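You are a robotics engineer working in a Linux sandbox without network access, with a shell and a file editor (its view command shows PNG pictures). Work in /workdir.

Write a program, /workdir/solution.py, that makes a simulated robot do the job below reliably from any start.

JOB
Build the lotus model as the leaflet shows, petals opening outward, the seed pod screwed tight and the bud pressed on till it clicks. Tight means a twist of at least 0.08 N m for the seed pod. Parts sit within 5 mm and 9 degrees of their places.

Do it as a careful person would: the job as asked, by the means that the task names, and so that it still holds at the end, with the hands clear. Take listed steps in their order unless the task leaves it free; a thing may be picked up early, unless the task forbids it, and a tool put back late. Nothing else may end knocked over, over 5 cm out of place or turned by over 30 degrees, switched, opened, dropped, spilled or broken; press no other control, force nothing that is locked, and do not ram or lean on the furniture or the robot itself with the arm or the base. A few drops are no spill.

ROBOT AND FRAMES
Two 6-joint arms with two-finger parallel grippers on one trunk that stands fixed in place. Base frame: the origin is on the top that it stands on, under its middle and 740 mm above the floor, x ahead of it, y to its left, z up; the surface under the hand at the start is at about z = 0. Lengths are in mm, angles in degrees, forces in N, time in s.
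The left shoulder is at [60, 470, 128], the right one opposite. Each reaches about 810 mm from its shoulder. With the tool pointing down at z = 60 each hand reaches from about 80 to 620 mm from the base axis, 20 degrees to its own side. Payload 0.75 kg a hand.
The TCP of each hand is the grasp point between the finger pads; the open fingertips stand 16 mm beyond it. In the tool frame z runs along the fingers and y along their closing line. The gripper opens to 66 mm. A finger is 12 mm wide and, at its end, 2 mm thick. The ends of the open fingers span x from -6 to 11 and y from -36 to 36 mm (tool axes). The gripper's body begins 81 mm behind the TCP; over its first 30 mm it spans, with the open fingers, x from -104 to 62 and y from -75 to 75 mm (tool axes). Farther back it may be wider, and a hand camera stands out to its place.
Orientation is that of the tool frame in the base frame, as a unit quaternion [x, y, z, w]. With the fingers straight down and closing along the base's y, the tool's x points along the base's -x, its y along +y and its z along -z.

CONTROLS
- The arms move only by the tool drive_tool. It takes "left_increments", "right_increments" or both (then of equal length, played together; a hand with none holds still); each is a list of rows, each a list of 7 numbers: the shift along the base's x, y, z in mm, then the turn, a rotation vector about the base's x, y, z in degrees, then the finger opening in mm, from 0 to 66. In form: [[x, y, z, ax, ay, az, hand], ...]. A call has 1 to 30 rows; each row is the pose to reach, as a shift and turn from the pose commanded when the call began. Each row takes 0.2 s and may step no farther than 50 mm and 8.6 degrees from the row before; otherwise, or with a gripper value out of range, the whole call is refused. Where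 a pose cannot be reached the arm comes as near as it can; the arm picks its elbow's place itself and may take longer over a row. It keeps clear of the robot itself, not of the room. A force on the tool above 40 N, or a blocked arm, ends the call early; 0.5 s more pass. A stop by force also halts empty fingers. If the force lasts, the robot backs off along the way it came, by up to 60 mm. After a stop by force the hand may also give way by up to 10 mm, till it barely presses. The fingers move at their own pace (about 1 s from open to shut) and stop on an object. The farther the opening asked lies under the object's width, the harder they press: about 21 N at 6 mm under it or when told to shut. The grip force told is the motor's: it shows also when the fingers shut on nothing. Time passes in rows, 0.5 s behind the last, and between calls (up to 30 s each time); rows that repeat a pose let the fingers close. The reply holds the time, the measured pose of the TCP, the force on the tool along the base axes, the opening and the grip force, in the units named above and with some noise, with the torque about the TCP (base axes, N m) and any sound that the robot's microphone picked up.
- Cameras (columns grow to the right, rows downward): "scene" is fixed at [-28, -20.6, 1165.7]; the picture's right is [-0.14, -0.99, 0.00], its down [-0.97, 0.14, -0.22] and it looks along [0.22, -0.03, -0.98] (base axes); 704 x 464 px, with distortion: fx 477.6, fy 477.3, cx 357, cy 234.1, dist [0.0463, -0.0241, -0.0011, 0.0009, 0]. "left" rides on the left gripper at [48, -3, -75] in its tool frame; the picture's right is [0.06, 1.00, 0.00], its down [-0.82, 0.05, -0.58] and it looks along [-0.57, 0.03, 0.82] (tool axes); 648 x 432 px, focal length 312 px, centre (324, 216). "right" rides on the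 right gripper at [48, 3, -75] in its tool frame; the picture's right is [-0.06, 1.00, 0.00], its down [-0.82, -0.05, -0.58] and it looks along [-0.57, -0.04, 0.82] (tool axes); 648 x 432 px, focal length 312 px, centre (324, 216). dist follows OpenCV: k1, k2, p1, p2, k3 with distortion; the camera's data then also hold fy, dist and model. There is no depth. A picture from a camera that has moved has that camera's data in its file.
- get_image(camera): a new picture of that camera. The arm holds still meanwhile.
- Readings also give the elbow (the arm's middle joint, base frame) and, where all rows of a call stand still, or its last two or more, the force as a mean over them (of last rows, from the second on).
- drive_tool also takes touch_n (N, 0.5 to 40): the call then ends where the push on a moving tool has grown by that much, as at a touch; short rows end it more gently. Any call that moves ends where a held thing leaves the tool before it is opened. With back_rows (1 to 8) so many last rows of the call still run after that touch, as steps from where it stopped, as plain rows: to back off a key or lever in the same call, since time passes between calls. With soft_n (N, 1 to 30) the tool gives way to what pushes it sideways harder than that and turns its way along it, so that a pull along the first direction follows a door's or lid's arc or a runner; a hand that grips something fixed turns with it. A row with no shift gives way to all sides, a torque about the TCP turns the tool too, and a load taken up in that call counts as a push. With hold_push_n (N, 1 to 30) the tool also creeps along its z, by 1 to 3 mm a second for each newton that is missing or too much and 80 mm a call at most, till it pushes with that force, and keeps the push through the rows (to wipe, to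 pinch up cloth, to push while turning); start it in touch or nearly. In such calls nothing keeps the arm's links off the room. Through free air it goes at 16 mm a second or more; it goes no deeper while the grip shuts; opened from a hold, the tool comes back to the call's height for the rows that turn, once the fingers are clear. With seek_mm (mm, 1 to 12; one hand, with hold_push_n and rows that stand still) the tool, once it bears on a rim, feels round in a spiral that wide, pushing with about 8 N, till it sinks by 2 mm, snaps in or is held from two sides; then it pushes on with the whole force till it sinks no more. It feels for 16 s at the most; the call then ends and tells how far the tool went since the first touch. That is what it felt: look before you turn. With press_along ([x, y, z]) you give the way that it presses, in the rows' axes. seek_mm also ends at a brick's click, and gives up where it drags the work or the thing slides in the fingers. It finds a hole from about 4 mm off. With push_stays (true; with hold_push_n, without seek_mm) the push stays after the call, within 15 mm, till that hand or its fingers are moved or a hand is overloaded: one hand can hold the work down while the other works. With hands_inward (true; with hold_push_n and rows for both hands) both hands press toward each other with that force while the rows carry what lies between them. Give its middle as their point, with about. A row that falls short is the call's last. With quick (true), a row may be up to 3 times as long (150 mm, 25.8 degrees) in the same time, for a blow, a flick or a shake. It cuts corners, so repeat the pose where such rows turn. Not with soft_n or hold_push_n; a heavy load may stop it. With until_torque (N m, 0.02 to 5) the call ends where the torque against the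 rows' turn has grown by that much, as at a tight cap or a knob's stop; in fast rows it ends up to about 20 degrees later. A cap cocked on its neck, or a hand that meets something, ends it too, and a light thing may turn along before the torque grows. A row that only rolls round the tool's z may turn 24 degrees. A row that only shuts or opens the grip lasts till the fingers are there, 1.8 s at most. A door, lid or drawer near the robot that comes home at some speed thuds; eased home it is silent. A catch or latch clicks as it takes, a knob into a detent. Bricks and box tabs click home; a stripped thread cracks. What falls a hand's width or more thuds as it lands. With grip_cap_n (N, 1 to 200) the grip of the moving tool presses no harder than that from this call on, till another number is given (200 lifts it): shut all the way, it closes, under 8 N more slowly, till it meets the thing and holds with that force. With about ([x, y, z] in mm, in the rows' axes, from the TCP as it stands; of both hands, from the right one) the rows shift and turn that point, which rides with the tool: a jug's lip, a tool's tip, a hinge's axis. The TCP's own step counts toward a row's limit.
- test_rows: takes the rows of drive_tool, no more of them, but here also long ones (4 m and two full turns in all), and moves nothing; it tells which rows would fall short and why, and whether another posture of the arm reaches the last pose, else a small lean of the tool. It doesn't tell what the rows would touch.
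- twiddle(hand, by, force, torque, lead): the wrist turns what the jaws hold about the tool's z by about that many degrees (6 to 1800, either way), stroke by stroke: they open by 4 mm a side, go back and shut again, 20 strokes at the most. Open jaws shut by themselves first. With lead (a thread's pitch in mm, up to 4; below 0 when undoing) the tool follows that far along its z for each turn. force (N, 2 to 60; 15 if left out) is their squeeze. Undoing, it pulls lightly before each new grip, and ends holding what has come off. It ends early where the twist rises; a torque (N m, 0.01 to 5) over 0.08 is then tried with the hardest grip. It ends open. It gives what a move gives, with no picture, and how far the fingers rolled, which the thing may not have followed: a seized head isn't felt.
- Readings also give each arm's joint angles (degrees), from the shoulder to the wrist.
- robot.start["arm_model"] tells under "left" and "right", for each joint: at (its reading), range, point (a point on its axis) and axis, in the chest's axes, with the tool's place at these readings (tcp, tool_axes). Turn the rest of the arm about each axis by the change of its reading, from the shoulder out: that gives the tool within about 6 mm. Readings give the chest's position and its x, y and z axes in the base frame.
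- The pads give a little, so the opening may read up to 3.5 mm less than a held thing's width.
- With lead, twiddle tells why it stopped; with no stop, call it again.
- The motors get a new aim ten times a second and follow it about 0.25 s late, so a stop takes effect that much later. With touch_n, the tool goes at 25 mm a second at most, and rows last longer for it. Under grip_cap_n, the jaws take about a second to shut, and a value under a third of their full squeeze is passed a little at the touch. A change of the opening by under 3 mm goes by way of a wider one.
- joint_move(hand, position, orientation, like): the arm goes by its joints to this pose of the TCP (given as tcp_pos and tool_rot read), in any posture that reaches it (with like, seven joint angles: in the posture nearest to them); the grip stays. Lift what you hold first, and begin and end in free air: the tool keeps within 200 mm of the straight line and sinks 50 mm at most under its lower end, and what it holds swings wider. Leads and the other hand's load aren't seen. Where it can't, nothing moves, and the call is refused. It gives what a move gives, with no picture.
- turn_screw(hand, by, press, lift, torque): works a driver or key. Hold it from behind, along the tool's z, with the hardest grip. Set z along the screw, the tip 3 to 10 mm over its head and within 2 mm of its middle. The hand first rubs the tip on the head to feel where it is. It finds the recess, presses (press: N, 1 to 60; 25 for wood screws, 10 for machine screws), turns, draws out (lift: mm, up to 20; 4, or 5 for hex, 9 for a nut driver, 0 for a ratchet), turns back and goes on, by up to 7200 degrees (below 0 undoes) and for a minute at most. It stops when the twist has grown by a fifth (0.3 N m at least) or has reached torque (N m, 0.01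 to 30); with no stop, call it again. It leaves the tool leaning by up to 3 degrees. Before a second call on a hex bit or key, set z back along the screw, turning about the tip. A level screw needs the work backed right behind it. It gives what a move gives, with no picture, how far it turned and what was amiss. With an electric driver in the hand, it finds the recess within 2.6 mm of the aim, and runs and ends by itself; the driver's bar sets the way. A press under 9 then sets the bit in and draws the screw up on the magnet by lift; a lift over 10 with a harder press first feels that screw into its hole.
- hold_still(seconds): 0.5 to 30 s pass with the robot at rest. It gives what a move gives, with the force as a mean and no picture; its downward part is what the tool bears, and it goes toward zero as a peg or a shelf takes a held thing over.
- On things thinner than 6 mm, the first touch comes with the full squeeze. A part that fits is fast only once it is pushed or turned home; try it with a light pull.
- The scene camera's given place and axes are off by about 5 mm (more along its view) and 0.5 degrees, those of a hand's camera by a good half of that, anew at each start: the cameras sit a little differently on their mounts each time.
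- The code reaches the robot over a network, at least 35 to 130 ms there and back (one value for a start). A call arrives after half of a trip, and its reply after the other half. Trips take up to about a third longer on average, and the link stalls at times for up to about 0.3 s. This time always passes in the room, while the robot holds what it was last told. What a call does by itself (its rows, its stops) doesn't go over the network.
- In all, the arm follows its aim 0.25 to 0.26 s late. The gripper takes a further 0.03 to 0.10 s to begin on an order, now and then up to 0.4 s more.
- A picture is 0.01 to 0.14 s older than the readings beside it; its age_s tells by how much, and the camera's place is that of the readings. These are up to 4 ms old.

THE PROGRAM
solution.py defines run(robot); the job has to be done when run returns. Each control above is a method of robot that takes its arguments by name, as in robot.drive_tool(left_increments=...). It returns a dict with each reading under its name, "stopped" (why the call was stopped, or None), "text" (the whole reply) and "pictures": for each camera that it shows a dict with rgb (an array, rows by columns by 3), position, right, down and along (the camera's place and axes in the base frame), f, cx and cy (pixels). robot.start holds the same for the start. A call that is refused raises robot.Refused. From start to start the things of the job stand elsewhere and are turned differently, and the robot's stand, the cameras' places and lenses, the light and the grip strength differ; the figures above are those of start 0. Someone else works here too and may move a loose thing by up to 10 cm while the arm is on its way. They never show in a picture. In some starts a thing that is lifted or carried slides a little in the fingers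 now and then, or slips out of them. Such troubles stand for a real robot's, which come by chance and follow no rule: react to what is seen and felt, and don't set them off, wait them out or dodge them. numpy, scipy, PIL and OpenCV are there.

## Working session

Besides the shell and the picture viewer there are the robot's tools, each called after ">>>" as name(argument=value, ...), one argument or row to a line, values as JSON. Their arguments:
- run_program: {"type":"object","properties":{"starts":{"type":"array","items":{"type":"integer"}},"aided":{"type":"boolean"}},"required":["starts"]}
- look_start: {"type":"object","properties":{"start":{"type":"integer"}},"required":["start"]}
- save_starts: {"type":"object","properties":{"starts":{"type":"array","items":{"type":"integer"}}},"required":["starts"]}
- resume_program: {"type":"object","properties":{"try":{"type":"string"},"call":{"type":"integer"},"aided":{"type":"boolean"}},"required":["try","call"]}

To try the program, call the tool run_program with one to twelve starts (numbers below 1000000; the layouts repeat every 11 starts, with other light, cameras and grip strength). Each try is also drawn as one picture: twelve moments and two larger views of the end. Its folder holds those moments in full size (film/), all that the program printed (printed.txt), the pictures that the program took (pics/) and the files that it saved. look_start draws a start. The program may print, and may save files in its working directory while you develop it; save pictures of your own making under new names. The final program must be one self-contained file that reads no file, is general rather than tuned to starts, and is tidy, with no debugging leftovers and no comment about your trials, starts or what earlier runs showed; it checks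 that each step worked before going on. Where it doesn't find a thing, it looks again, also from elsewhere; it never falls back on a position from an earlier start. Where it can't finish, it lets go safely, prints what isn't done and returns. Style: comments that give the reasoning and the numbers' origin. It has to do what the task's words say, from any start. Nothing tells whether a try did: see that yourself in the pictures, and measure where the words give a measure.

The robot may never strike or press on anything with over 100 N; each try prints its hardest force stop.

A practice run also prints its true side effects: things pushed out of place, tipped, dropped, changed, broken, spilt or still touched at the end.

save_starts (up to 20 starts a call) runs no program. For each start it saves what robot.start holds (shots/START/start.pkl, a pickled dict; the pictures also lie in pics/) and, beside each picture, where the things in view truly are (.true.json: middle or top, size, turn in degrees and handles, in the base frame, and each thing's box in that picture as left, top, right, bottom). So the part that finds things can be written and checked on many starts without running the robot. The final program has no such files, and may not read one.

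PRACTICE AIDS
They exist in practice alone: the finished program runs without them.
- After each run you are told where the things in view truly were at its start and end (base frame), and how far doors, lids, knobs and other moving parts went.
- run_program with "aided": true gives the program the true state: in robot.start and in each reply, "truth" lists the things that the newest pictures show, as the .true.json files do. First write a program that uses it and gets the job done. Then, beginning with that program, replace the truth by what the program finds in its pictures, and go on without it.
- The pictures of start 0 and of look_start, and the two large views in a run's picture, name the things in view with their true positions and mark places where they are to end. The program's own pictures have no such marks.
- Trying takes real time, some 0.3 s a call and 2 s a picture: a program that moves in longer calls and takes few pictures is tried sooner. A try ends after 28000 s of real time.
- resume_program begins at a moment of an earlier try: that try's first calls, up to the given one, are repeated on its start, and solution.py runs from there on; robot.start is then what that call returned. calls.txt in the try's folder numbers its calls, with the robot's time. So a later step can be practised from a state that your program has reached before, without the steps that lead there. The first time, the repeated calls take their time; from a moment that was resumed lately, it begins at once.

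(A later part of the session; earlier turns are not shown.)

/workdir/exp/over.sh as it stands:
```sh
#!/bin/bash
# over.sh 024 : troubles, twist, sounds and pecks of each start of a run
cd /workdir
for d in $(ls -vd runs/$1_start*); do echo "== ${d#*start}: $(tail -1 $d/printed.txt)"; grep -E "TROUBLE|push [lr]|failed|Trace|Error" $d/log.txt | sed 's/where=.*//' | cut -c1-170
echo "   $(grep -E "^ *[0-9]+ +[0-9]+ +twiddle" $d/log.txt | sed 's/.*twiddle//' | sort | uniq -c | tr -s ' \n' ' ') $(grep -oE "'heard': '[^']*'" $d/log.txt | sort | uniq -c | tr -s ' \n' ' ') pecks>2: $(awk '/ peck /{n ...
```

>>> run_program(
  starts=[133,134,135,136,137,138,139,140,141,142,143],
)

```text
start 133: the program ran to its end; ended at 1776 s after 1069 calls; force stops 0; side effects: none; picture: runs/028_start133/film.png
truly, at the start (base frame, mm): blue pond base middle [315.0, 46.0, 13.0], turned -89.0 degrees; flower stem middle [415.0, 285.0, 66.0], turned -96.0 degrees; large petal middle [357.0, 527.0, 7.0], turned -68.0 degrees; large petal middle [368.0, 402.0, 25.0], turned 37.0 degrees; large petal middle [552.0, 416.0, 3.0], turned -69.0 degrees; large petal middle [209.0, 496.0, 6.0], turned -29.0 degrees; large petal middle [123.0, 35.0, 3.0], turned -4.0 degrees; small petal middle [464.0, -369.0, 10.0], turned 138.0 degrees; small petal middle [482.0, -39.0, 3.0], turned -34.0 degrees; small petal middle [326.0, -440.0, 3.0], turned -34.0 degrees; small petal middle [477.0, -198.0, 9.0], turned 154.0 degrees; small petal middle [425.0, -138.0, 32.0], turned 157.0 degrees; small petal middle [395.0, -241.0, 18.0], turned -102.0 degrees; yellow stamen ring middle [166.0, -320.0, 12.0], turned 25.0 degrees; bud stalk middle [441.0, -245.0, 84.0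], turned -90.0 degrees; round lotus leaf middle [525.0, -287.0, 33.0], turned -95.0 degrees
truly, at the end (base frame, mm): blue pond base middle [315.0, 46.0, 13.0], turned -89.0 degrees; flower stem middle [326.0, 76.0, 64.0], turned 91.0 degrees; large petal middle [267.0, 75.0, 117.0], turned -179.0 degrees; large petal middle [295.0, 127.0, 117.0], turned 121.0 degrees; large petal middle [385.0, 78.0, 117.0], turned 1.0 degrees; large petal middle [357.0, 26.0, 117.0], turned -59.0 degrees; large petal middle [354.0, 129.0, 117.0], turned 62.0 degrees; large petal middle [298.0, 24.0, 117.0], turned -118.0 degrees; small petal middle [298.0, 59.0, 124.0], turned -149.0 degrees; small petal middle [356.0, 62.0, 124.0], turned -29.0 degrees; small petal middle [325.0, 110.0, 124.0], turned 91.0 degrees; small petal middle [327.0, 43.0, 124.0], turned -89.0 degrees; small petal middle [297.0, 92.0, 124.0], turned 152.0 degrees; small petal middle [355.0, 94.0, 124.0], turned 31.0 degrees; yellow stamen ring middle [325.0, 77.0, 112.0], turned 122.0 degrees; bud stalk middle [340.0, -32.0, 78.0], turned -82.0 degrees
The lotus is built.

start 134: the program ran to its end; ended at 1811 s after 1073 calls; force stops 0; side effects: none; picture: runs/028_start134/film.png
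truly, at the start (base frame, mm): blue pond base middle [307.0, -27.0, 13.0], turned -90.0 degrees; flower stem middle [183.0, -22.0, 58.0], turned -92.0 degrees; large petal middle [177.0, 359.0, 3.0], turned -17.0 degrees; large petal middle [287.0, 116.0, 11.0], turned -115.0 degrees; large petal middle [124.0, 161.0, 3.0], turned -10.0 degrees; large petal middle [432.0, 385.0, 11.0], turned 118.0 degrees; large petal middle [480.0, 97.0, 3.0], turned 93.0 degrees; large petal middle [164.0, 284.0, 3.0], turned -166.0 degrees; small petal middle [341.0, -516.0, 3.0], turned 82.0 degrees; small petal middle [288.0, -189.0, 11.0], turned -81.0 degrees; small petal middle [206.0, -460.0, 3.0], turned 85.0 degrees; small petal middle [278.0, -494.0, 3.0], turned -4.0 degrees; small petal middle [399.0, -358.0, 11.0], turned 87.0 degrees; small petal middle [492.0, -396.0, 7.0], turned -176.0 degrees; yellow stamen ring middle [98.0, -210.0, 12.0], turned -4.0 degrees; bud stalk middle [441.0, -345.0, 84.0], turned -90.0 degrees
truly, at the end (base frame, mm): blue pond base middle [307.0, -27.0, 13.0], turned -90.0 degrees; flower stem middle [319.0, 3.0, 64.0], turned -91.0 degrees; large petal middle [290.0, 55.0, 117.0], turned 119.0 degrees; large petal middle [348.0, -49.0, 117.0], turned -61.0 degrees; large petal middle [379.0, 2.0, 117.0], turned -1.0 degrees; large petal middle [289.0, -48.0, 117.0], turned -121.0 degrees; large petal middle [260.0, 3.0, 117.0], turned 179.0 degrees; large petal middle [349.0, 54.0, 117.0], turned 59.0 degrees; small petal middle [291.0, 20.0, 124.0], turned 149.0 degrees; small petal middle [348.0, 19.0, 124.0], turned 29.0 degrees; small petal middle [320.0, -30.0, 124.0], turned -91.0 degrees; small petal middle [290.0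, -14.0, 124.0], turned -151.0 degrees; small petal middle [348.0, -14.0, 124.0], turned -31.0 degrees; small petal middle [320.0, 36.0, 124.0], turned 89.0 degrees; yellow stamen ring middle [319.0, 4.0, 112.0], turned -1.0 degrees; bud stalk middle [331.0, -106.0, 78.0], turned -141.0 degrees
The lotus is built.

start 135: the program ran to its end; ended at 1728 s after 1006 calls; force stops 0; side effects: none; picture: runs/028_start135/film.png
truly, at the start (base frame, mm): blue pond base middle [293.0, 44.0, 13.0], turned -87.0 degrees; flower stem middle [461.0, 124.0, 58.0], turned -115.0 degrees; large petal middle [209.0, 390.0, 7.0], turned 26.0 degrees; large petal middle [193.0, 282.0, 3.0], turned -74.0 degrees; large petal middle [365.0, 216.0, 11.0], turned -33.0 degrees; large petal middle [325.0, 556.0, 3.0], turned 107.0 degrees; large petal middle [340.0, 327.0, 18.0], turned 166.0 degrees; large petal middle [456.0, 538.0, 3.0], turned 70.0 degrees; small petal middle [461.0, 12.0, 3.0], turned 143.0 degrees; small petal middle [446.0, -401.0, 3.0], turned -158.0 degrees; small petal middle [249.0, -111.0, 11.0], turned -158.0 degrees; small petal middle [189.0, -247.0, 3.0], turned 78.0 degrees; small petal middle [435.0, -283.0, 11.0], turned -4.0 degrees; small petal middle [493.0, -278.0, 3.0], turned 100.0 degrees; yellow stamen ring middle [472.0, -52.0, 12.0], turned -151.0 degrees; bud stalk middle [441.0, -245.0, 84.0], turned -90.0 degrees
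truly, at the end (base frame, mm): blue pond base middle [293.0, 44.0, 13.0], turned -87.0 degrees; flower stem middle [304.0, 75.0, 64.0], turned 92.0 degrees; large petal middle [332.0, 127.0, 117.0], turned 62.0 degrees; large petal middle [245.0, 72.0, 117.0], turned -178.0 degrees; large petal middle [336.0, 24.0, 117.0], turned -58.0 degrees; large petal middle [273.0, 125.0, 117.0], turned 122.0 degrees; large petal middle [276.0, 22.0, 117.0], turned -118.0 degrees; large petal middle [364.0, 77.0, 117.0], turned 2.0 degrees; small petal middle [305.0, 41.0, 124.0], turned -88.0 degrees; small petal middle [334.0, 59.0, 124.0], turned -28.0 degrees; small petal middle [275.0, 90.0, 124.0], turned 152.0 degrees; small petal middle [303.0, 108.0, 124.0], turned 92.0 degrees; small petal middle [276.0, 57.0, 124.0], turned -148.0 degrees; small petal middle [332.0, 92.0, 124.0], turned 32.0 degrees; yellow stamen ring middle [304.0, 75.0, 112.0], turned -104.0 degrees; bud stalk middle [321.0, -34.0, 78.0], turned -74.0 degrees
The lotus is built.

start 136: the program ran to its end; ended at 2235 s after 1401 calls; force stops 0; side effects: none; picture: runs/028_start136/film.png
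truly, at the start (base frame, mm): blue pond base middle [375.0, 80.0, 13.0], turned 176.0 degrees; flower stem middle [413.0, 233.0, 70.0], turned -90.0 degrees; large petal middle [324.0, 460.0, 11.0], turned 109.0 degrees; large petal middle [166.0, 239.0, 3.0], turned -129.0 degrees; large petal middle [320.0, 222.0, 11.0], turned -56.0 degrees; large petal middle [445.0, 459.0, 11.0], turned 73.0 degrees; large petal middle [165.0, 346.0, 3.0], turned 36.0 degrees; large petal middle [486.0, 308.0, 3.0], turned 65.0 degrees; small petal middle [367.0, -442.0, 3.0], turned 70.0 degrees; small petal middle [226.0, -236.0, 6.0], turned 106.0 degrees; small petal middle [435.0, -202.0, 11.0], turned -38.0 degrees; small petal middle [217.0, -57.0, 3.0], turned 159.0 degrees; small petal middle [220.0, -328.0, 6.0], turned 174.0 degrees; small petal middle [236.0, -131.0, 7.0], turned 58.0 degrees; yellow stamen ring middle [326.0, -201.0, 20.0], turned -126.0 degrees; bud stalk middle [441.0, -245.0, 84.0], turned -90.0 degrees
truly, at the end (base frame, mm): blue pond base middle [374.0, 81.0, 13.0], turned 177.0 degrees; flower stem middle [403.0, 68.0, 64.0], turned -64.0 degrees; large petal middle [407.0, 127.0, 117.0], turned 86.0 degrees; large petal middle [354.0, 101.0, 117.0], turned 146.0 degrees; large petal middle [399.0, 8.0, 117.0], turned -94.0 degrees; large petal middle [350.0, 42.0, 117.0], turned -154.0 degrees; large petal middle [453.0, 35.0, 117.0], turned -34.0 degrees; large petal middle [457.0, 94.0, 117.0], turned 26.0 degrees; small petal middle [385.0, 40.0, 124.0], turned -124.0 degrees; small petal middle [437.0, 66.0, 124.0], turned -4.0 degrees; small petal middle [418.0, 38.0, 124.0], turned -64.0 degrees; small petal middle [370.0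, 70.0, 124.0], turned 176.0 degrees; small petal middle [389.0, 98.0, 124.0], turned 116.0 degrees; small petal middle [422.0, 95.0, 124.0], turned 56.0 degrees; yellow stamen ring middle [403.0, 68.0, 112.0], turned -139.0 degrees; bud stalk middle [294.0, 61.0, 78.0], turned -47.0 degrees
The lotus is built.

start 137: the program ran to its end; ended at 1747 s after 1023 calls; force stops 0; side effects: none; picture: runs/028_start137/film.png
truly, at the start (base frame, mm): blue pond base middle [274.0, 93.0, 13.0], turned 175.0 degrees; flower stem middle [463.0, 104.0, 58.0], turned 78.0 degrees; large petal middle [204.0, 341.0, 3.0], turned -145.0 degrees; large petal middle [200.0, 556.0, 3.0], turned 62.0 degrees; large petal middle [412.0, 233.0, 31.0], turned 151.0 degrees; large petal middle [388.0, 321.0, 21.0], turned 0.0 degrees; large petal middle [489.0, 373.0, 6.0], turned -8.0 degrees; large petal middle [323.0, 590.0, 3.0], turned 33.0 degrees; small petal middle [462.0, -409.0, 3.0], turned -53.0 degrees; small petal middle [217.0, -327.0, 3.0], turned 71.0 degrees; small petal middle [338.0, -406.0, 3.0], turned -5.0 degrees; small petal middle [187.0, -174.0, 3.0], turned 175.0 degrees; small petal middle [312.0, -72.0, 10.0], turned -133.0 degrees; small petal middle [488.0, -325.0, 6.0], turned -25.0 degrees; yellow stamen ring middle [523.0, -211.0, 12.0], turned 122.0 degrees; bud stalk middle [441.0, -245.0, 84.0], turned -90.0 degrees
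truly, at the end (base frame, mm): blue pond base middle [274.0, 93.0, 13.0], turned 175.0 degrees; flower stem middle [303.0, 79.0, 64.0], turned 174.0 degrees; large petal middle [255.0, 114.0, 117.0], turned 144.0 degrees; large petal middle [357.0, 104.0, 117.0], turned 24.0 degrees; large petal middle [297.0, 20.0, 117.0], turned -96.0 degrees; large petal middle [351.0, 44.0, 117.0], turned -36.0 degrees; large petal middle [248.0, 54.0, 117.0], turned -156.0 degrees; large petal middle [309.0, 138.0, 117.0], turned 84.0 degrees; small petal middle [289.0, 109.0, 124.0], turned 114.0 degrees; small petal middle [316.0, 49.0, 124.0], turned -66.0 degrees; small petal middle [336.0, 76.0, 124.0], turned -6.0 degrees; small petal middle [322.0, 106.0, 124.0], turned 54.0 degrees; small petal middle [283.0, 52.0, 124.0], turned -126.0 degrees; small petal middle [270.0, 83.0, 124.0], turned 174.0 degrees; yellow stamen ring middle [303.0, 79.0, 112.0], turned 70.0 degrees; bud stalk middle [193.0, 76.0, 78.0], turned 9.0 degrees
The lotus is built.

start 138: the program ran to its end; ended at 1784 s after 1019 calls; force stops 0; side effects: none; picture: runs/028_start138/film.png
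truly, at the start (base frame, mm): blue pond base middle [328.0, -40.0, 13.0], turned -90.0 degrees; flower stem middle [495.0, 368.0, 58.0], turned -153.0 degrees; large petal middle [187.0, 118.0, 3.0], turned -100.0 degrees; large petal middle [237.0, 455.0, 3.0], turned 179.0 degrees; large petal middle [433.0, 56.0, 3.0], turned -13.0 degrees; large petal middle [126.0, 299.0, 3.0], turned -23.0 degrees; large petal middle [409.0, 431.0, 6.0], turned 98.0 degrees; large petal middle [425.0, 257.0, 11.0], turned 83.0 degrees; small petal middle [448.0, -164.0, 9.0], turned -128.0 degrees; small petal middle [199.0, -77.0, 3.0], turned 148.0 degrees; small petal middle [341.0, -289.0, 11.0], turned -136.0 degrees; small petal middle [204.0, -334.0, 3.0], turned -78.0 degrees; small petal middle [449.0, -457.0, 10.0], turned -163.0 degrees; small petal middle [380.0, -501.0, 7.0], turned 109.0 degrees; yellow stamen ring middle [522.0, -314.0, 12.0], turned -90.0 degrees; bud stalk middle [441.0, -345.0, 84.0], turned -90.0 degrees
truly, at the end (base frame, mm): blue pond base middle [328.0, -41.0, 13.0], turned -90.0 degrees; flower stem middle [340.0, -11.0, 64.0], turned 90.0 degrees; large petal middle [311.0, -62.0, 117.0], turned -120.0 degrees; large petal middle [370.0, 41.0, 117.0], turned 60.0 degrees; large petal middle [371.0, -62.0, 117.0], turned -60.0 degrees; large petal middle [310.0, 41.0, 117.0], turned 120.0 degrees; large petal middle [281.0, -11.0, 117.0], turned -180.0 degrees; large petal middle [400.0, -10.0, 117.0], turned 0.0 degrees; small petal middle [341.0, -44.0, 124.0], turned -90.0 degrees; small petal middle [312.0, 6.0, 124.0], turned 150.0 degrees; small petal middle [370.0, -27.0, 124.0], turned -30.0 degrees; small petal middle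 [369.0, 6.0, 124.0], turned 30.0 degrees; small petal middle [312.0, -27.0, 124.0], turned -150.0 degrees; small petal middle [341.0, 23.0, 124.0], turned 90.0 degrees; yellow stamen ring middle [340.0, -11.0, 112.0], turned -88.0 degrees; bud stalk middle [352.0, -120.0, 78.0], turned -128.0 degrees
The lotus is built.

start 139: the program ran to its end; ended at 1695 s after 979 calls; force stops 0; side effects: none; picture: runs/028_start139/film.png
truly, at the start (base frame, mm): blue pond base middle [393.0, 67.0, 13.0], turned -3.0 degrees; flower stem middle [413.0, 233.0, 70.0], turned -90.0 degrees; large petal middle [530.0, 561.0, 3.0], turned 119.0 degrees; large petal middle [531.0, 377.0, 3.0], turned 134.0 degrees; large petal middle [337.0, 201.0, 10.0], turned -101.0 degrees; large petal middle [333.0, 601.0, 3.0], turned 75.0 degrees; large petal middle [396.0, 349.0, 18.0], turned 19.0 degrees; large petal middle [199.0, 380.0, 3.0], turned -120.0 degrees; small petal middle [313.0, -239.0, 11.0], turned -88.0 degrees; small petal middle [226.0, 48.0, 3.0], turned 122.0 degrees; small petal middle [498.0, -225.0, 6.0], turned -169.0 degrees; small petal middle [333.0, -165.0, 11.0], turned -179.0 degrees; small petal middle [212.0, -369.0, 6.0], turned 29.0 degrees; small petal middle [198.0, -201.0, 3.0], turned -61.0 degrees; yellow stamen ring middle [232.0, -290.0, 16.0], turned 21.0 degrees; bud stalk middle [441.0, -245.0, 84.0], turned -90.0 degrees
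truly, at the end (base frame, mm): blue pond base middle [393.0, 67.0, 13.0], turned -3.0 degrees; flower stem middle [363.0, 80.0, 64.0], turned -124.0 degrees; large petal middle [367.0, 139.0, 117.0], turned 86.0 degrees; large petal middle [413.0, 47.0, 117.0], turned -34.0 degrees; large petal middle [359.0, 20.0, 117.0], turned -94.0 degrees; large petal middle [310.0, 54.0, 117.0], turned -153.0 degrees; large petal middle [314.0, 113.0, 117.0], turned 146.0 degrees; large petal middle [416.0, 106.0, 117.0], turned 27.0 degrees; small petal middle [378.0, 50.0, 124.0], turned -63.0 degrees; small petal middle [345.0, 52.0, 124.0], turned -124.0 degrees; small petal middle [330.0, 81.0, 124.0], turned 176.0 degrees; small petal middle [348.0, 110.0, 124.0], turned 117.0 degrees; small petal middle [396.0, 78.0, 124.0], turned -4.0 degrees; small petal middle [382.0, 107.0, 124.0], turned 56.0 degrees; yellow stamen ring middle [363.0, 79.0, 112.0], turned -71.0 degrees; bud stalk middle [472.0, 87.0, 78.0], turned -106.0 degrees
The lotus is built.

start 140: the program ran to its end; ended at 2161 s after 1343 calls; force stops 0; side effects: none; picture: runs/028_start140/film.png
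truly, at the start (base frame, mm): blue pond base middle [375.0, 59.0, 13.0], turned -19.0 degrees; flower stem middle [454.0, 504.0, 58.0], turned -89.0 degrees; large petal middle [341.0, 593.0, 3.0], turned -58.0 degrees; large petal middle [300.0, 386.0, 41.0], turned 0.0 degrees; large petal middle [330.0, 277.0, 11.0], turned -85.0 degrees; large petal middle [197.0, 283.0, 3.0], turned -127.0 degrees; large petal middle [202.0, 376.0, 3.0], turned -154.0 degrees; large petal middle [459.0, 222.0, 9.0], turned -135.0 degrees; small petal middle [203.0, 68.0, 3.0], turned -23.0 degrees; small petal middle [211.0, -286.0, 3.0], turned -55.0 degrees; small petal middle [402.0, -94.0, 12.0], turned -26.0 degrees; small petal middle [387.0, -396.0, 8.0], turned 72.0 degrees; small petal middle [272.0, -400.0, 3.0], turned -34.0 degrees; small petal middle [393.0, -291.0, 19.0], turned 105.0 degrees; yellow stamen ring middle [593.0, -286.0, 12.0], turned -87.0 degrees; bud stalk middle [441.0, -245.0, 84.0], turned -90.0 degrees
truly, at the end (base frame, mm): blue pond base middle [375.0, 59.0, 13.0], turned -19.0 degrees; flower stem middle [351.0, 80.0, 64.0], turned -79.0 degrees; large petal middle [312.0, 125.0, 117.0], turned 131.0 degrees; large petal middle [292.0, 69.0, 117.0], turned -169.0 degrees; large petal middle [331.0, 24.0, 117.0], turned -109.0 degrees; large petal middle [370.0, 136.0, 117.0], turned 71.0 degrees; large petal middle [409.0, 92.0, 117.0], turned 11.0 degrees; large petal middle [389.0, 35.0, 117.0], turned -49.0 degrees; small petal middle [325.0, 59.0, 124.0], turned -139.0 degrees; small petal middle [344.0, 113.0, 124.0], turned 101.0 degrees; small petal middle [383.0, 71.0, 124.0], turned -19.0 degrees; small petal middle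 [319.0, 91.0, 124.0], turned 161.0 degrees; small petal middle [375.0, 102.0, 124.0], turned 41.0 degrees; small petal middle [357.0, 48.0, 124.0], turned -79.0 degrees; yellow stamen ring middle [350.0, 80.0, 112.0], turned -47.0 degrees; bud stalk middle [458.0, 56.0, 78.0], turned -144.0 degrees
The lotus is built.

start 141: the program ran to its end; ended at 1666 s after 1008 calls; force stops 0; side effects: none; picture: runs/028_start141/film.png
truly, at the start (base frame, mm): blue pond base middle [340.0, -36.0, 13.0], turned -91.0 degrees; flower stem middle [512.0, 284.0, 58.0], turned -164.0 degrees; large petal middle [187.0, 214.0, 3.0], turned 82.0 degrees; large petal middle [298.0, 143.0, 11.0], turned -7.0 degrees; large petal middle [232.0, 395.0, 4.0], turned -105.0 degrees; large petal middle [601.0, 328.0, 3.0], turned -84.0 degrees; large petal middle [177.0, 107.0, 3.0], turned 103.0 degrees; large petal middle [418.0, 263.0, 11.0], turned 50.0 degrees; small petal middle [276.0, -237.0, 11.0], turned 144.0 degrees; small petal middle [314.0, -157.0, 21.0], turned 65.0 degrees; small petal middle [425.0, -444.0, 11.0], turned -92.0 degrees; small petal middle [503.0, -346.0, 3.0], turned -5.0 degrees; small petal middle [339.0, -532.0, 3.0], turned 33.0 degrees; small petal middle [222.0, -434.0, 3.0], turned -90.0 degrees; yellow stamen ring middle [567.0, -321.0, 12.0], turned 157.0 degrees; bud stalk middle [441.0, -345.0, 84.0], turned -90.0 degrees
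truly, at the end (base frame, mm): blue pond base middle [327.0, -18.0, 13.0], turned -83.0 degrees; flower stem middle [335.0, 14.0, 64.0], turned 38.0 degrees; large petal middle [313.0, -41.0, 117.0], turned -112.0 degrees; large petal middle [371.0, -34.0, 117.0], turned -52.0 degrees; large petal middle [358.0, 68.0, 117.0], turned 68.0 degrees; large petal middle [394.0, 21.0, 117.0], turned 8.0 degrees; large petal middle [276.0, 5.0, 117.0], turned -172.0 degrees; large petal middle [300.0, 61.0, 117.0], turned 128.0 degrees; small petal middle [304.0, 26.0, 124.0], turned 158.0 degrees; small petal middle [366.0, 1.0, 124.0], turned -22.0 degrees; small petal middle [331.0, 46.0, 124.0], turned 98.0 degrees; small petal middle [309.0, -7.0, 124.0], turned -142.0 degrees; small petal middle [362.0, 34.0, 124.0], turned 38.0 degrees; small petal middle [340.0, -19.0, 124.0], turned -82.0 degrees; yellow stamen ring middle [336.0, 13.0, 112.0], turned -157.0 degrees; bud stalk middle [360.0, -93.0, 78.0], turned -123.0 degrees
The lotus is built.

start 142: the program ran to its end; ended at 1767 s after 1039 calls; force stops 0; side effects: none; picture: runs/028_start142/film.png
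truly, at the start (base frame, mm): blue pond base middle [355.0, 0.0, 13.0], turned -87.0 degrees; flower stem middle [368.0, 186.0, 66.0], turned -172.0 degrees; large petal middle [592.0, 357.0, 3.0], turned 114.0 degrees; large petal middle [299.0, 364.0, 12.0], turned -92.0 degrees; large petal middle [221.0, 47.0, 3.0], turned 99.0 degrees; large petal middle [487.0, 518.0, 3.0], turned 159.0 degrees; large petal middle [471.0, 360.0, 9.0], turned 125.0 degrees; large petal middle [263.0, 154.0, 11.0], turned -122.0 degrees; small petal middle [321.0, -280.0, 13.0], turned 112.0 degrees; small petal middle [183.0, -160.0, 3.0], turned 66.0 degrees; small petal middle [446.0, -465.0, 3.0], turned -85.0 degrees; small petal middle [490.0, -56.0, 3.0], turned 143.0 degrees; small petal middle [295.0, -223.0, 11.0], turned -134.0 degrees; small petal middle [212.0, -227.0, 7.0], turned 2.0 degrees; yellow stamen ring middle [188.0, -327.0, 12.0], turned -77.0 degrees; bud stalk middle [441.0, -295.0, 84.0], turned -90.0 degrees
truly, at the end (base frame, mm): blue pond base middle [355.0, 1.0, 13.0], turned -87.0 degrees; flower stem middle [365.0, 31.0, 64.0], turned -147.0 degrees; large petal middle [332.0, 81.0, 117.0], turned 123.0 degrees; large petal middle [425.0, 35.0, 117.0], turned 3.0 degrees; large petal middle [398.0, -19.0, 117.0], turned -57.0 degrees; large petal middle [392.0, 84.0, 117.0], turned 63.0 degrees; large petal middle [306.0, 28.0, 117.0], turned -177.0 degrees; large petal middle [339.0, -22.0, 117.0], turned -117.0 degrees; small petal middle [338.0, 13.0, 124.0], turned -147.0 degrees; small petal middle [336.0, 46.0, 124.0], turned 153.0 degrees; small petal middle [367.0, -2.0, 124.0], turned -87.0 degrees; small petal middle [395.0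, 16.0, 124.0], turned -27.0 degrees; small petal middle [393.0, 50.0, 124.0], turned 33.0 degrees; small petal middle [363.0, 64.0, 124.0], turned 93.0 degrees; yellow stamen ring middle [365.0, 31.0, 112.0], turned 173.0 degrees; bud stalk middle [384.0, -77.0, 78.0], turned -83.0 degrees
The lotus is built.

start 143: the program ran to its end; ended at 1842 s after 1049 calls; force stops 0; side effects: none; picture: runs/028_start143/film.png
truly, at the start (base frame, mm): blue pond base middle [216.0, -109.0, 13.0], turned 16.0 degrees; flower stem middle [363.0, 83.0, 70.0], turned -90.0 degrees; large petal middle [179.0, 48.0, 7.0], turned 43.0 degrees; large petal middle [496.0, 258.0, 3.0], turned -68.0 degrees; large petal middle [315.0, 163.0, 25.0], turned -19.0 degrees; large petal middle [420.0, 359.0, 3.0], turned 1.0 degrees; large petal middle [55.0, 322.0, 3.0], turned 43.0 degrees; large petal middle [149.0, 143.0, 3.0], turned 65.0 degrees; small petal middle [394.0, -452.0, 10.0], turned -171.0 degrees; small petal middle [450.0, -350.0, 3.0], turned 29.0 degrees; small petal middle [226.0, -535.0, 5.0], turned 142.0 degrees; small petal middle [292.0, -498.0, 19.0], turned -112.0 degrees; small petal middle [282.0, -593.0, 3.0], turned -42.0 degrees; small petal middle [356.0, -573.0, 3.0], turned 142.0 degrees; yellow stamen ring middle [300.0, -332.0, 20.0], turned 25.0 degrees; bud stalk middle [391.0, -395.0, 84.0], turned -90.0 degrees
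truly, at the end (base frame, mm): blue pond base middle [216.0, -109.0, 13.0], turned 16.0 degrees; flower stem middle [184.0, -105.0, 64.0], turned 136.0 degrees; large petal middle [200.0, -163.0, 117.0], turned -74.0 degrees; large petal middle [242.0, -120.0, 117.0], turned -14.0 degrees; large petal middle [126.0, -91.0, 117.0], turned 166.0 degrees; large petal middle [225.0, -63.0, 117.0], turned 46.0 degrees; large petal middle [167.0, -48.0, 117.0], turned 106.0 degrees; large petal middle [143.0, -148.0, 117.0], turned -134.0 degrees; small petal middle [160.0, -82.0, 124.0], turned 136.0 degrees; small petal middle [152.0, -115.0, 124.0], turned -164.0 degrees; small petal middle [208.0, -128.0, 124.0], turned -44.0 degrees; small petal middle [192.0, -73.0, 124.0], turned 76.0 degrees; small petal middle [216.0, -96.0, 124.0], turned 16.0 degrees; small petal middle [176.0, -138.0, 124.0], turned -104.0 degrees; yellow stamen ring middle [184.0, -106.0, 112.0], turned -68.0 degrees; bud stalk middle [285.0, -64.0, 78.0], turned -84.0 degrees
The lotus is built.
```

```bash
cd /workdir; bash exp/over.sh 028
```

```text
== 133: The lotus is built.
 599  1039 TROUBLE the fingers did not get round the large petal 
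 638  1099 TROUBLE the fingers did not get round the large petal 
 767  1294 TROUBLE the small petal has shifted in the hand 
    1 the twist at the wrist rose to the torque asked for   1 'heard': 'snap'  pecks>2:  inspects 5
== 134: The lotus is built.
 852  1448 TROUBLE the fingers did not get round the small petal 
    1 the arm has no room for the strokes 1 the twist at the wrist rose to the torque asked for   1 'heard': 'snap'  pecks>2: stem:3  inspects 4
== 135: The lotus is built.
    1 the twist at the wrist rose to the torque asked for   1 'heard': 'snap'  pecks>2:  inspects 3
== 136: The lotus is built.
 152   258 TROUBLE the stamen ring is not where it was 
 173   290 TROUBLE the fingers did not close on the stamen ring 
 195   325 TROUBLE the fingers did not close on the stamen ring 
 217   358 TROUBLE the fingers did not close on the stamen ring 
 246   404 TROUBLE the stamen ring is not where it was 
1039  1689 TROUBLE the small petal can't be fitted as it is held 
1134  1827 TROUBLE the small petal can't be fitted as it is held 
    1 the twist at the wrist rose to the torque asked for   1 'heard': 'snap'  pecks>2: leaf:4  inspects 1
== 137: The lotus is built.
    1 the twist at the wrist rose to the torque asked for   1 'heard': 'snap'  pecks>2:  inspects 3
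== 138: The lotus is built.
    1 the twist at the wrist rose to the torque asked for   1 'heard': 'snap'  pecks>2:  inspects 4
== 139: The lotus is built.
    1 the twist at the wrist rose to the torque asked for   1 'heard': 'snap'  pecks>2: large:3  inspects 1
== 140: The lotus is built.
 597  1046 TROUBLE the small petal is not where it was 
 939  1566 TROUBLE the small petal can't be fitted as it is held 
1027  1686 TROUBLE the small petal can't be fitted as it is held 
1116  1807 TROUBLE the small petal can't be fitted as it is held 
1233  1984 TROUBLE the small petal can't be fitted as it is held 
    1 the twist at the wrist rose to the torque asked for   1 'heard': 'snap'  pecks>2:  inspects 2
== 141: The lotus is built.
 618  1049 TROUBLE the small petal is not where it was 
    1 the twist at the wrist rose to the torque asked for   1 'heard': 'snap'  pecks>2:  inspects 2
== 142: The lotus is built.
 908  1538 TROUBLE no room to reach the small petal 
 994  1681 TROUBLE no free way for the left arm 
    1 the twist at the wrist rose to the torque asked for   1 'heard': 'snap'  pecks>2: ring:6  inspects 4
== 143: The lotus is built.
 895  1578 TROUBLE the small petal is not where it was 
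    1 the twist at the wrist rose to the torque asked for   1 'heard': 'snap'  pecks>2:  inspects 3
```

```bash
cd /workdir; awk '$1>=845 && $1<=1290' runs/028_start140/log.txt | grep -E "plan|next|TROUBLE|gripped|sits small" | sed 's/np.float64//g; s/where=.*//' | cut -c1-150 | head -90
```

```text
 852  1452   gripped tab -1 0 1 5 0 -22 opening=7.9 width=8.85
 854  1453 next right fit=inf relay=10.05 grasp=flat -1 30 at=[ 220. -200.  150.]
 864  1468   gripped flat -1 30 opening=3.4 width=3
 868  1472 next left fit=inf relay=15.88 grasp=across 0.55 0 -1 0 1 8 at=[ 220. -100.  150.]
 879  1485   gripped across 0.55 0 -1 0 1 8 opening=32.0 width=32.95
 883  1489 next right fit=inf relay=9.99 grasp=flat -1 30 at=[ 220. -100.  150.]
 893  1505   gripped flat -1 30 opening=3.5 width=3
 897  1509 next left fit=inf relay=15.81 grasp=across 0.55 0 -1 0 1 8 at=[ 220. -100.  150.]
 907  1524   gripped across 0.55 0 -1 0 1 8 opening=31.7 width=32.95
 911  1527 next right fit=inf relay=9.99 grasp=flat -1 30 at=[ 220. -100.  150.]
 921  1544   gripped flat -1 30 opening=3.5 width=3
 925  1547 next left fit=inf relay=15.81 grasp=across 0.55 0 -1 0 1 8 at=[ 220. -100.  150.]
 935  1563   gripped across 0.55 0 -1 0 1 8 opening=31.6 width=32.95
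 939  1566 TROUBLE the small petal can't be fitted as it is held 
 943  1570 next right fit=inf relay=9.99 grasp=flat -1 30 at=[ 220. -100.  150.]
 953  1586   gripped flat -1 30 opening=3.4 width=3
 957  1589 next left fit=inf relay=15.72 grasp=across 0.55 0 -1 0 1 8 at=[ 220. -100.  150.]
 967  1605   gripped across 0.55 0 -1 0 1 8 opening=32.0 width=32.95
 971  1608 next right fit=inf relay=9.98 grasp=flat -1 30 at=[ 220. -100.  150.]
 981  1625   gripped flat -1 30 opening=3.5 width=3
 985  1628 next left fit=inf relay=15.73 grasp=across 0.55 0 -1 0 1 8 at=[ 220. -100.  150.]
 995  1643   gripped across 0.55 0 -1 0 1 8 opening=32.0 width=32.95
 999  1647 next right fit=inf relay=9.99 grasp=flat -1 30 at=[ 220. -100.  150.]
1009  1663   gripped flat -1 30 opening=3.5 width=3
1013  1667 next left fit=inf relay=15.73 grasp=across 0.55 0 -1 0 1 8 at=[ 220. -100.  150.]
1023  1682   gripped across 0.55 0 -1 0 1 8 opening=31.8 width=32.95
1027  1686 TROUBLE the small petal can't be fitted as it is held 
1031  1690 next right fit=inf relay=10.0 grasp=flat -1 30 at=[ 220. -100.  150.]
1042  1707   gripped flat -1 30 opening=3.7 width=3
1046  1710 next left fit=inf relay=15.73 grasp=across 0.55 0 -1 0 1 8 at=[ 220. -100.  150.]
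1056  1726   gripped across 0.55 0 -1 0 1 8 opening=32.1 width=32.95
1060  1729 next right fit=inf relay=10.0 grasp=flat -1 30 at=[ 220. -100.  150.]
1070  1746   gripped flat -1 30 opening=3.4 width=3
1074  1749 next left fit=inf relay=15.71 grasp=across 0.55 0 -1 0 1 8 at=[ 220. -100.  150.]
1084  1765   gripped across 0.55 0 -1 0 1 8 opening=31.6 width=32.95
1088  1768 next right fit=inf relay=9.98 grasp=flat -1 30 at=[ 220. -100.  150.]
1098  1785   gripped flat -1 30 opening=3.3 width=3
1102  1788 next left fit=inf relay=15.72 grasp=across 0.55 0 -1 0 1 8 at=[ 220. -100.  150.]
1112  1804   gripped across 0.55 0 -1 0 1 8 opening=32.0 width=32.95
1116  1807 TROUBLE the small petal can't be fitted as it is held 
1136  1842 plan right [ 145. -141.    3.] across 0.55 0 1 -15 1 5 cost=20.51 brushed=0
1142  1851   gripped across 0.55 0 1 -15 1 5 opening=31.9 width=32.95
1144  1853 next right fit=inf relay=10.14 grasp=flat -1 30 at=[ 220. -100.  240.]
1153  1867   gripped flat -1 30 opening=3.3 width=3
1157  1871 next left fit=inf relay=15.83 grasp=across 0.55 0 1 0 1 8 at=[ 220. -100.  240.]
1167  1889   gripped across 0.55 0 1 0 1 8 opening=31.9 width=32.95
1171  1892 next right fit=inf relay=9.96 grasp=flat -1 30 at=[ 220. -100.  240.]
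1183  1911   gripped flat -1 30 opening=3.3 width=3
1187  1914 next left fit=inf relay=15.71 grasp=across 0.55 0 1 0 1 8 at=[ 220. -100.  240.]
1197  1930   gripped across 0.55 0 1 0 1 8 opening=32.0 width=32.95
1201  1933 next right fit=inf relay=12.37 grasp=end 180 0 at=[ 220. -100.  150.]
1213  1955   gripped end 180 0 opening=3.1 width=3.4
1217  1959 next left fit=inf relay=6.77 grasp=flat 1 15 at=[ 220. -100.  240.]
1229  1980   gripped flat 1 15 opening=3.1 width=3
1233  1984 TROUBLE the small petal can't be fitted as it is held 
1237  1988 next right fit=0.18 relay=inf grasp=None at=None
1258  2018   sits small 0.62 113 [ 0.4  -0.33  0.72] [-4.74  0.42 -4.14]
1258  2018 plan right [ 439. -242.   82.] round 1 90 0 cost=14.77 brushed=0
1268  2041   gripped round 1 90 0 opening=8.6 width=9.8
1270  2043 next right fit=inf relay=5.82 grasp=round 0 15 0 at=[ 220. -200.  150.]
1279  2058   gripped round 0 15 0 opening=8.9 width=9.8
1283  2061 next left fit=0.11 relay=inf grasp=None at=None
```

```bash
cd /workdir; sed -n '/^class Planner/,$p' src/75_plan.py; sed -n '/def blade_grasps/,/^def /p' src/70_grasps.py | head -70
```

```text
class Planner:
    """Finds the chain of grasps that takes one kind of part from where it is into the model."""

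    def __init__(self, room, kind):
        self.room, self.kind, self.joint, self.grasps = room, kind, JOINTS[kind], grasps(kind)
        self.carrier = room.the(self.joint.carrier)
        taken = [thing.pose[:2, 3] for thing in room.things if thing.kind == kind and thing.holder is self.carrier]
        seats = [seat for seat in self.joint.seats if all(norm(seat[:2, 3] - at) > 7 for at in taken)]
        spins = range(0, 360, 15) if kind in NECKS and kind != "stem" else (0,)
        self.seats = np.array([seat @ turned(Z, yaw) for seat in seats for yaw in spins])
        self.rated = {}
        # A part that stands askew in its seat is out of the way by the time it is fitted anew.
        self.astray = [thing for thing in room.things
                       if thing.kind == kind and not thing.holder and thing.middle[2] > 30]

    def fittings(self, arm, held, grasp):
        """The cost of each free seat for this arm, with the part at the pose `held` in its hand."""
        if grasp.fitting is None:
            return np.full(len(self.seats), np.inf)
        places, back = self.carrier.place() @ self.seats, inverse(held)
        costs = grasp.fitting + self.room.postures(arm, places @ back, grasp.opening - 3, skip=self.astray, margin=1.0)
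        for k in np.flatnonzero(np.isfinite(costs)):
            above = places[k] @ pose(self.joint.way[0]) @ back
            costs[k] += self.room.postures(arm, [above], grasp.width, (self.kind, held), self.astray)[0] / 2
        return costs

    def best_seat(self, arm, held, grasp):
        """The easiest seat from which the hand also gets out again, with its cost."""
        costs = self.fittings(arm, held, grasp)
        for k in np.argsort(costs)[:np.isfinite(costs).sum()]:
            joints = arm.joints_for(self.carrier.place() @ self.seats[k] @ inverse(held))
            if self.room.way_out(arm, joints, grasp.opening - 3, STAND_OFF, self.astray, 0.5):
                return costs[k], self.seats[k]
        return np.inf, None

    def finish_cost(self, arm, grasp):
        """The cost of fitting the part as it is held by this grasp."""
        if (arm, grasp.name) not in self.rated:
            self.rated[arm, grasp.name] = self.best_seat(arm, inverse(grasp.tool), grasp)[0]
        return self.rated[arm, grasp.name]

    def meeting(self, giver, held, hold, grasp):
        """Where the giver can offer the part for this grasp of the other hand: (cost, the giver's joint angles)."""
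        taker, between = self.room.partner(giver), held @ grasp.tool
        # The line from wrist to wrist is laid about along the line from shoulder to shoulder.
        across = unit(Z - between[:3, 2])
        aside = unit(np.cross(across, between[:3, 2] + 0.01 * X + 0.02 * Y))
        tools = np.tile(np.eye(4), (len(MEETING_PLACES), len(MEETING_TURNS), 1, 1))
        level = np.array([giver.side * aside, -giver.side * across, -np.cross(aside, across)])
        tools[..., :3, :3] = MEETING_TURNS @ level
        tools[..., :3, 3] = MEETING_PLACES[:, None]
        tools = tools.reshape(-1, 4, 4)
        ours, theirs = giver.joints_for(tools), taker.joints_for(tools @ between)
        waiting = taker.joints_for(tools @ between @ pose(Z * -STAND_OFF))
        leaving = giver.joints_for(tools @ pose(Z * -STAND_OFF))
        over_model = ramp(np.linalg.norm(tools[:, :2, 3] - self.room.the("base").middle[:2], axis=1), 190, 110)
        costs = (strain(ours) + strain(theirs) + strain(waiting) / 2 + strain(leaving) / 2
                 + np.nan_to_num(abs(ours - giver.joints).max(1) + abs(theirs[:, 5])) / 200 + tools[:, 2, 3] / 300
                 + over_model)
        best = np.argsort(costs)[:min(60, np.isfinite(costs).sum())]
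        for arm, joints, opening, load in ((giver, ours, hold.opening, (self.kind, held)),
                                           (taker, theirs, grasp.opening, None), (taker, waiting, grasp.opening, None)):
            if len(best):
                best = best[self.room.clearance(arm, joints[best], opening, load) > 18]
        return (costs[best[0]] / 2, ours[best[0]]) if len(best) else (np.inf, None)

    def relay(self, giver, held, hold, further=2):
        """The best next handover: (cost to the end, the other hand's grasp, the giver's joint angles).

        If the other hand can't fit the part, it holds it for the giver to take anew, so many `further` times at most.
        """
        taker, best = self.room.partner(giver), (np.inf, None, None)
        fitting = [(HANDOVER + grasp.cost + self.finish_cost(taker, grasp), grasp, False) for grasp in self.grasps]
        passing = [(2 * HANDOVER + grasp.cost, grasp, True) for grasp in self.grasps if further]
        tries = 0
        for cost, grasp, again in sorted(fitting + passing, key=lambda option: option[0]):
            if cost + 2 >= best[0] or tries > (6 if best[1] else 30):
                break
            if hands_clear(held @ grasp.tool, hold.opening, grasp.opening):
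                if again:
                    cost += self.relay_cost(taker, grasp, further - 1) - HANDOVER
                if cost < best[0]:
                    tries += 1
                    extra, joints = self.meeting(giver, held, hold, grasp)
                    best = min(best, (cost + extra, grasp, joints), key=lambda option: option[0])
        return best

    def relay_cost(self, arm, grasp, further=2):
        if (arm, grasp.name, further) not in self.rated:
            self.rated[arm, grasp.name, further] = self.relay(arm, inverse(grasp.tool), grasp, further)[0]
        return self.rated[arm, grasp.name, further]

    def picks(self, arm, thing, skip, margin):
        """The grasps by which this arm can take the part up, with their costs."""
        found = []
        for opening in sorted({grasp.opening for grasp in self.grasps}):
            group = [grasp for grasp in self.grasps if grasp.opening == opening]
            tools = thing.place() @ np.array([grasp.tool for grasp in group])
            costs = self.room.postures(arm, tools, opening, skip=skip, margin=margin)
            for failed in self.room.mishaps:
                alike = ramp(np.einsum("nij,ij->n", tools[:, :3, :3], failed[:3, :3]), 2.6, 3)      # within 35 degrees
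                costs += (1.5 + 4 * alike) * (np.linalg.norm(tools[:, :3, 3] - failed[:3, 3], axis=1) < 30)
            tools[:, 2, 3] += LIFT
            costs += strain(arm.joints_for(tools)) / 2
            found += [(cost + grasp.cost, grasp) for cost, grasp in zip(costs, group) if np.isfinite(cost)]
        return found

    def first_step(self, things):
        """Which of these parts to take up, and how: (arm, part, grasp, what the fingers may brush), or None."""
        light = [thing for thing in self.room.things if thing.kind in BLADES and thing.holder is None]
        # Petals that lie on the model go first, and large ones near the flower too, before it spreads over them.
        near = (160, 220) if self.kind == "large" else (80, 110)
        later = {thing: 8 * ramp(norm((thing.middle - self.carrier.middle)[:2]), *near) for thing in things}
        for brushed, margin in (([], 0.8), (light, -1.0)):
            options = []
            for arm in self.room.arms:
                partner = self.room.partner(arm)
                passed = min(min(self.finish_cost(each, grasp) for grasp in self.grasps) + count * HANDOVER
                             for each, count in ((partner, 1), (arm, 2)))
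                for thing in things:
                    for cost, grasp in self.picks(arm, thing, [thing] + brushed, margin):
                        cost += later[thing]
                        options.append((cost + min(self.finish_cost(arm, grasp), passed), cost, arm, thing, grasp))
            # Handovers are slow to plan, so the options are tried in the order of the least that they can cost.
            best, relayed = (np.inf, None), set()
            for hope, cost, arm, thing, grasp in sorted(options, key=lambda option: option[0]):
                if hope + 2.5 >= best[0] or len(relayed) > (4 if best[1] and self.kind in BLADES else 40):
                    break
                joints = arm.joints_for(thing.place() @ grasp.tool)
                if self.room.way_out(arm, joints, grasp.opening, STAND_OFF, brushed, margin):
                    onward = self.finish_cost(arm, grasp)
                    if onward > HANDOVER + 3:
                        onward = min(onward, self.relay_cost(arm, grasp))
                        relayed.add((arm, grasp.name))
                    best = min(best, (cost + onward, (arm, thing, grasp, brushed)), key=lambda option: option[0])
            if best[1]:
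                DEBUG('plan', best[1][0].name, best[1][1].middle.round(), best[1][2].name, cost=best[0], brushed=len(brushed))
                return best[1]
        return None

    def better_places(self, petal):
        """Shifts over the table that meet nothing and leave the petal easy to take, the best first."""
        room, points, rated = self.room, apply(petal.pose, petal.shape.skin(5)[0]), []
        others = np.vstack([apply(each.place(), each.shape.skin(6)[0]) for each in room.things if each is not petal])
        others = cKDTree(others[(others[:, 2] > points[:, 2].min() + 3) & (others[:, 2] < points[:, 2].max() + 5), :2])
        for length, angle in itertools.product((25, 50, 75), range(0, 360, 30)):
            shift = length * flat(angle)
            crowded = [(others.query((points + shift * share)[:, :2])[0] < 5).sum()
                       for share in np.linspace(0, 1, length // 5)]
            if max(crowded) <= 1.15 * crowded[0] + 1:       # pushed against a tray, it would take the tray along
                there = Thing(petal.kind, shifted(petal.pose, shift))
                costs = sorted(cost for arm in room.arms for cost, _ in self.picks(arm, there, [petal], 0.8))
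                if costs:
                    rated.append((np.mean((costs + [15] * 12)[:12]) + length / 50, shift))
        return [shift for _, shift in sorted(rated, key=lambda option: option[0])]

    def way_to_push(self, petals):
        """How to push one of these petals to a better place: (arm, petal, the shut fingers' start, their shift)."""
        room = self.room
        turns = [hand_pose(0 * X, *angles)[:3, :3]
                 for angles in itertools.product(range(0, 360, 30), (0, 20, 40), range(0, 360, 45))]
        for petal in petals:
            points, back = apply(petal.pose, petal.shape.skin(3)[0]), inverse(petal.pose)
            middle = np.r_[points[:, :2].mean(0), points[:, 2].min() + 3]
            for shift, run_up, arm in itertools.product(self.better_places(petal)[:14], (4, 12), room.arms):
                way = unit(shift)
                behind = ((middle - points[abs((points - middle) @ np.cross(Z, way)) < 7]) @ way).max()
                start, shift = apply(back, middle - way * (behind + 6 + run_up)), shift + way * run_up
                touches = [Grasp("push", start, turn[:, 2], turn[:, 1], -back[:3, 2], 0, 0, 1, 0)
                           for turn in back[:3, :3] @ turns]
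                tools = petal.pose @ np.array([touch.tool for touch in touches])
                costs = room.postures(arm, tools, 2) + room.chance.random(len(tools))
                for share in np.linspace(0.2, 1, 5) if np.isfinite(costs).any() else ():
                    costs += room.postures(arm, pose(shift * share) @ tools, 2, skip=[petal], margin=3.5) / 3
                for k in np.argsort(costs)[:min(12, np.isfinite(costs).sum())]:
                    if all(room.way_out(arm, arm.joints_for(shifted(tools[k], by)), 2, STAND_OFF, skip)
                           for by, skip in ((0 * X, []), (shift, [petal]))):
                        DEBUG('push', arm.name, petal.middle.round(), shift.round(), cost=costs[k], lean=angle_between(tools[k][:3, 2], -Z))
                        return arm, petal, touches[k], shift
        return None
def blade_grasps(kind):
    for family in (width_grasps, tab_grasps, rim_grasps, end_grasps, flat_grasps):
        yield from family(BLADES[kind])


@functools.lru_cache(None)
def grasps(kind):
```

```bash
cd /workdir; awk '$1>=145 && $1<=275' runs/028_start136/log.txt | grep -vE "tray|found" | sed 's/np.float64//g; s/where=.*//' | cut -c1-170 | head -60; ls -v runs/028_start136/dv | grep ring | head -20; sed -n '/^def round_grasps/,/^def width/p' src/70_grasps.py; sed -n '/^NECKS/,/^def /p' src/70_grasps.py
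```

```text
 149   250   watch 0.83 0.59 foot=[-0.43 -0.11  0.62] held=[-0.9  0.1  0.6  0.3 -1.   0.1] base=[ 2.8 -4.8 -0.5  0.4] shift=[ 2.  -0.1 -0.5]
 149   250   sits stem 0.83 449 [-0.43 -0.11  0.62] [0.75 0.76 0.08]
 149   250 plan right [ 324. -204.   19.] round 0 30 0 cost=9.03 brushed=0
 152   258   sight ring [(0.02), (0.02)] moved=[ 1.2 -0.3  1.1  0.2  0.6  0.1]
 152   258 TROUBLE the stamen ring is not where it was 
 166   278 plan right [ 357. -148.    9.] round 1 180 0 cost=15.66 brushed=0
 168   284   sight ring [(0.75)] moved=[-0.4 -0.6  1.2 -0.1 -0.4  0.9]
 170   287   at grasp 0.53 [-0.14  0.11  0.53 -0.16 -0.02 -0.23]
 172   289   gripped round 1 180 0 opening=30.1 width=24.4
 173   290 TROUBLE the fingers did not close on the stamen ring 
 188   315 plan right [ 356. -148.   10.] round 1 180 0 cost=17.12 brushed=0
 190   318   sight ring [(0.91)] moved=[-0.1  0.8  2.1 -2.1 -0.4  0.6]
 192   322   at grasp 0.47 [ 0.16  0.55  0.47 -0.12  0.11  0.13]
 194   324   gripped round 1 180 0 opening=30.9 width=24.4
 195   325 TROUBLE the fingers did not close on the stamen ring 
 210   348 plan right [ 357. -147.   10.] round 1 180 0 cost=18.59 brushed=0
 212   352   sight ring [(0.27), (0.56)] moved=[ 0.3 -0.9  2.1 -0.7  0.2  0.1]
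 214   355   at grasp 0.61 [ 0.13 -0.92  0.38  0.03  0.03  0.04]
 216   357   gripped round 1 180 0 opening=31.1 width=24.4
 217   358 TROUBLE the fingers did not close on the stamen ring 
 232   381 plan right [ 356. -149.    9.] round 1 180 0 cost=20.19 brushed=0
 234   384   sight ring [(0.89)] moved=[-0.6  0.2  2.3 -2.1 -0.7  0.3]
 236   388   at grasp 0.87 [ 0.83  0.95  0.35  0.16 -0.12  0.09]
 238   390   gripped round 1 180 0 opening=22.7 width=24.4
 240   392   sight ring [(0.21), (0.19), (0.16), (0.21), (0.19), (0.12), (0.16), (0.18), (0.14), (0.15), (0.07), (0.09), (0.14), (0.08), (0.27)] moved=[ -2.   -0.8   2.6 
 240   392 next right fit=inf relay=6.3 grasp=round 0 0 0 at=[ 310. -100.  240.]
 244   400   sight ring [(0.22), (0.22), (0.16), (0.19), (0.17), (0.15), (0.14), (0.19), (0.18), (0.23), (0.1), (0.15), (0.15), (0.17), (0.17)] moved=[-2.6 -0.5  3.  10.9
 246   404   sight ring [(0.19), (0.18), (0.13), (0.16), (0.15), (0.26), (0.13), (0.17), (0.18), (0.15), (0.22), (0.21), (0.23), (0.15), (0.24)] moved=[ 0.3 -0.2 -2.5 -4.
 246   404 TROUBLE the stamen ring is not where it was 
 268   448 plan right [ 133. -142.   13.] round 1 -90 0 cost=15.78 brushed=0
 271   459   sight ring [(0.75)] moved=[ 0.8  0.3  3.2 -0.9  0.7 -0.2]
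 273   462   at grasp 0.63 [-0.68 -0.59 -0.12 -0.15  0.07  0.1 ]
 275   464   gripped round 1 -90 0 opening=23.7 width=24.4
0152_sight_ring_r.jpg
0168_sight_ring_r.jpg
0190_sight_ring_r.jpg
0212_sight_ring_r.jpg
0234_sight_ring_r.jpg
0240_sight_ring_r.jpg
0244_sight_ring_r.jpg
0246_sight_ring_l.jpg
0271_sight_ring_r.jpg
0277_sight_ring_r.jpg
0280_sight_ring_r.jpg
0283_sight_ring_l.jpg
0291_sight_ring_l.jpg
0291_sight_ring_r.jpg
0297_sight_ring_l.jpg
0297_sight_ring_r.jpg
0297_watch_ring_l.jpg
0297_watch_ring_r.jpg
0300_sight_ring_l.jpg
0300_sight_ring_r.jpg
def round_grasps(kind):
    low, best, high = FITTING_LEANS[kind]
    for k, (height, width, bite, least, most) in enumerate(NECKS[kind]):
        for lean, yaw in itertools.product(range(-165, 181, 15), range(0, 360, 15)):
            if least <= abs(lean) <= most:
                along = flat(yaw) * math.sin(lean * RAD) - Z * math.cos(lean * RAD)
                down = unit(along - Z) if abs(lean) <= 45 else along
                fitting = ((lean - best) / 30) ** 2 if k == 0 and low <= lean <= high else None
                name = "round %d %d %d" % (k, lean, yaw % 60 * (kind == "stem"))
                cost, middle = k + 0.3 * abs(math.sin(2 * lean * RAD)), 0 if (kind, lean) == ("pod", 0) else 3.1
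                yield Grasp(name, Z * height, along, flat(yaw + 90), down, bite, width, 6.5, cost, fitting, middle)


def width_grasps(blade):
NECKS = {"leaf": [(54.5, 17.3, 5, 0, 45), (22, 7.8, 6, 90, 150)],
         "stem": [(102.5, 15.8, 6, 0, 45), (45, 12.4, 7, 75, 135)],
         "ring": [(19, 35.6, 12, 0, 30), (6, 24.4, 6, 60, 180)],
         "pod": [(26, 31.7, 8, 0, 135), (4, 19.3, 5, 90, 180)],
         "stalk": [(124, 9.8, 8, 0, 105), (70, 9.8, 6, 60, 120), (14, 9.8, 6, 75, 180)],
         "bud": [(28.5, 33.2, 8, 0, 135), (4.5, 16.9, 5, 90, 180)]}
# Leans in which a part can be fitted, from, best, to.  A lean above zero lowers the camera, so that it sees
# under the part; the pod is turned about the tool's axis and so has to be held right on it.
FITTING_LEANS = {"leaf": (-30, 0, 45), "stem": (-30, 10, 45), "ring": (-15, 5, 30), "pod": (0, 0, 0),
                 "stalk": (0, 25, 30), "bud": (0, 35, 75)}


def round_grasps(kind):
```

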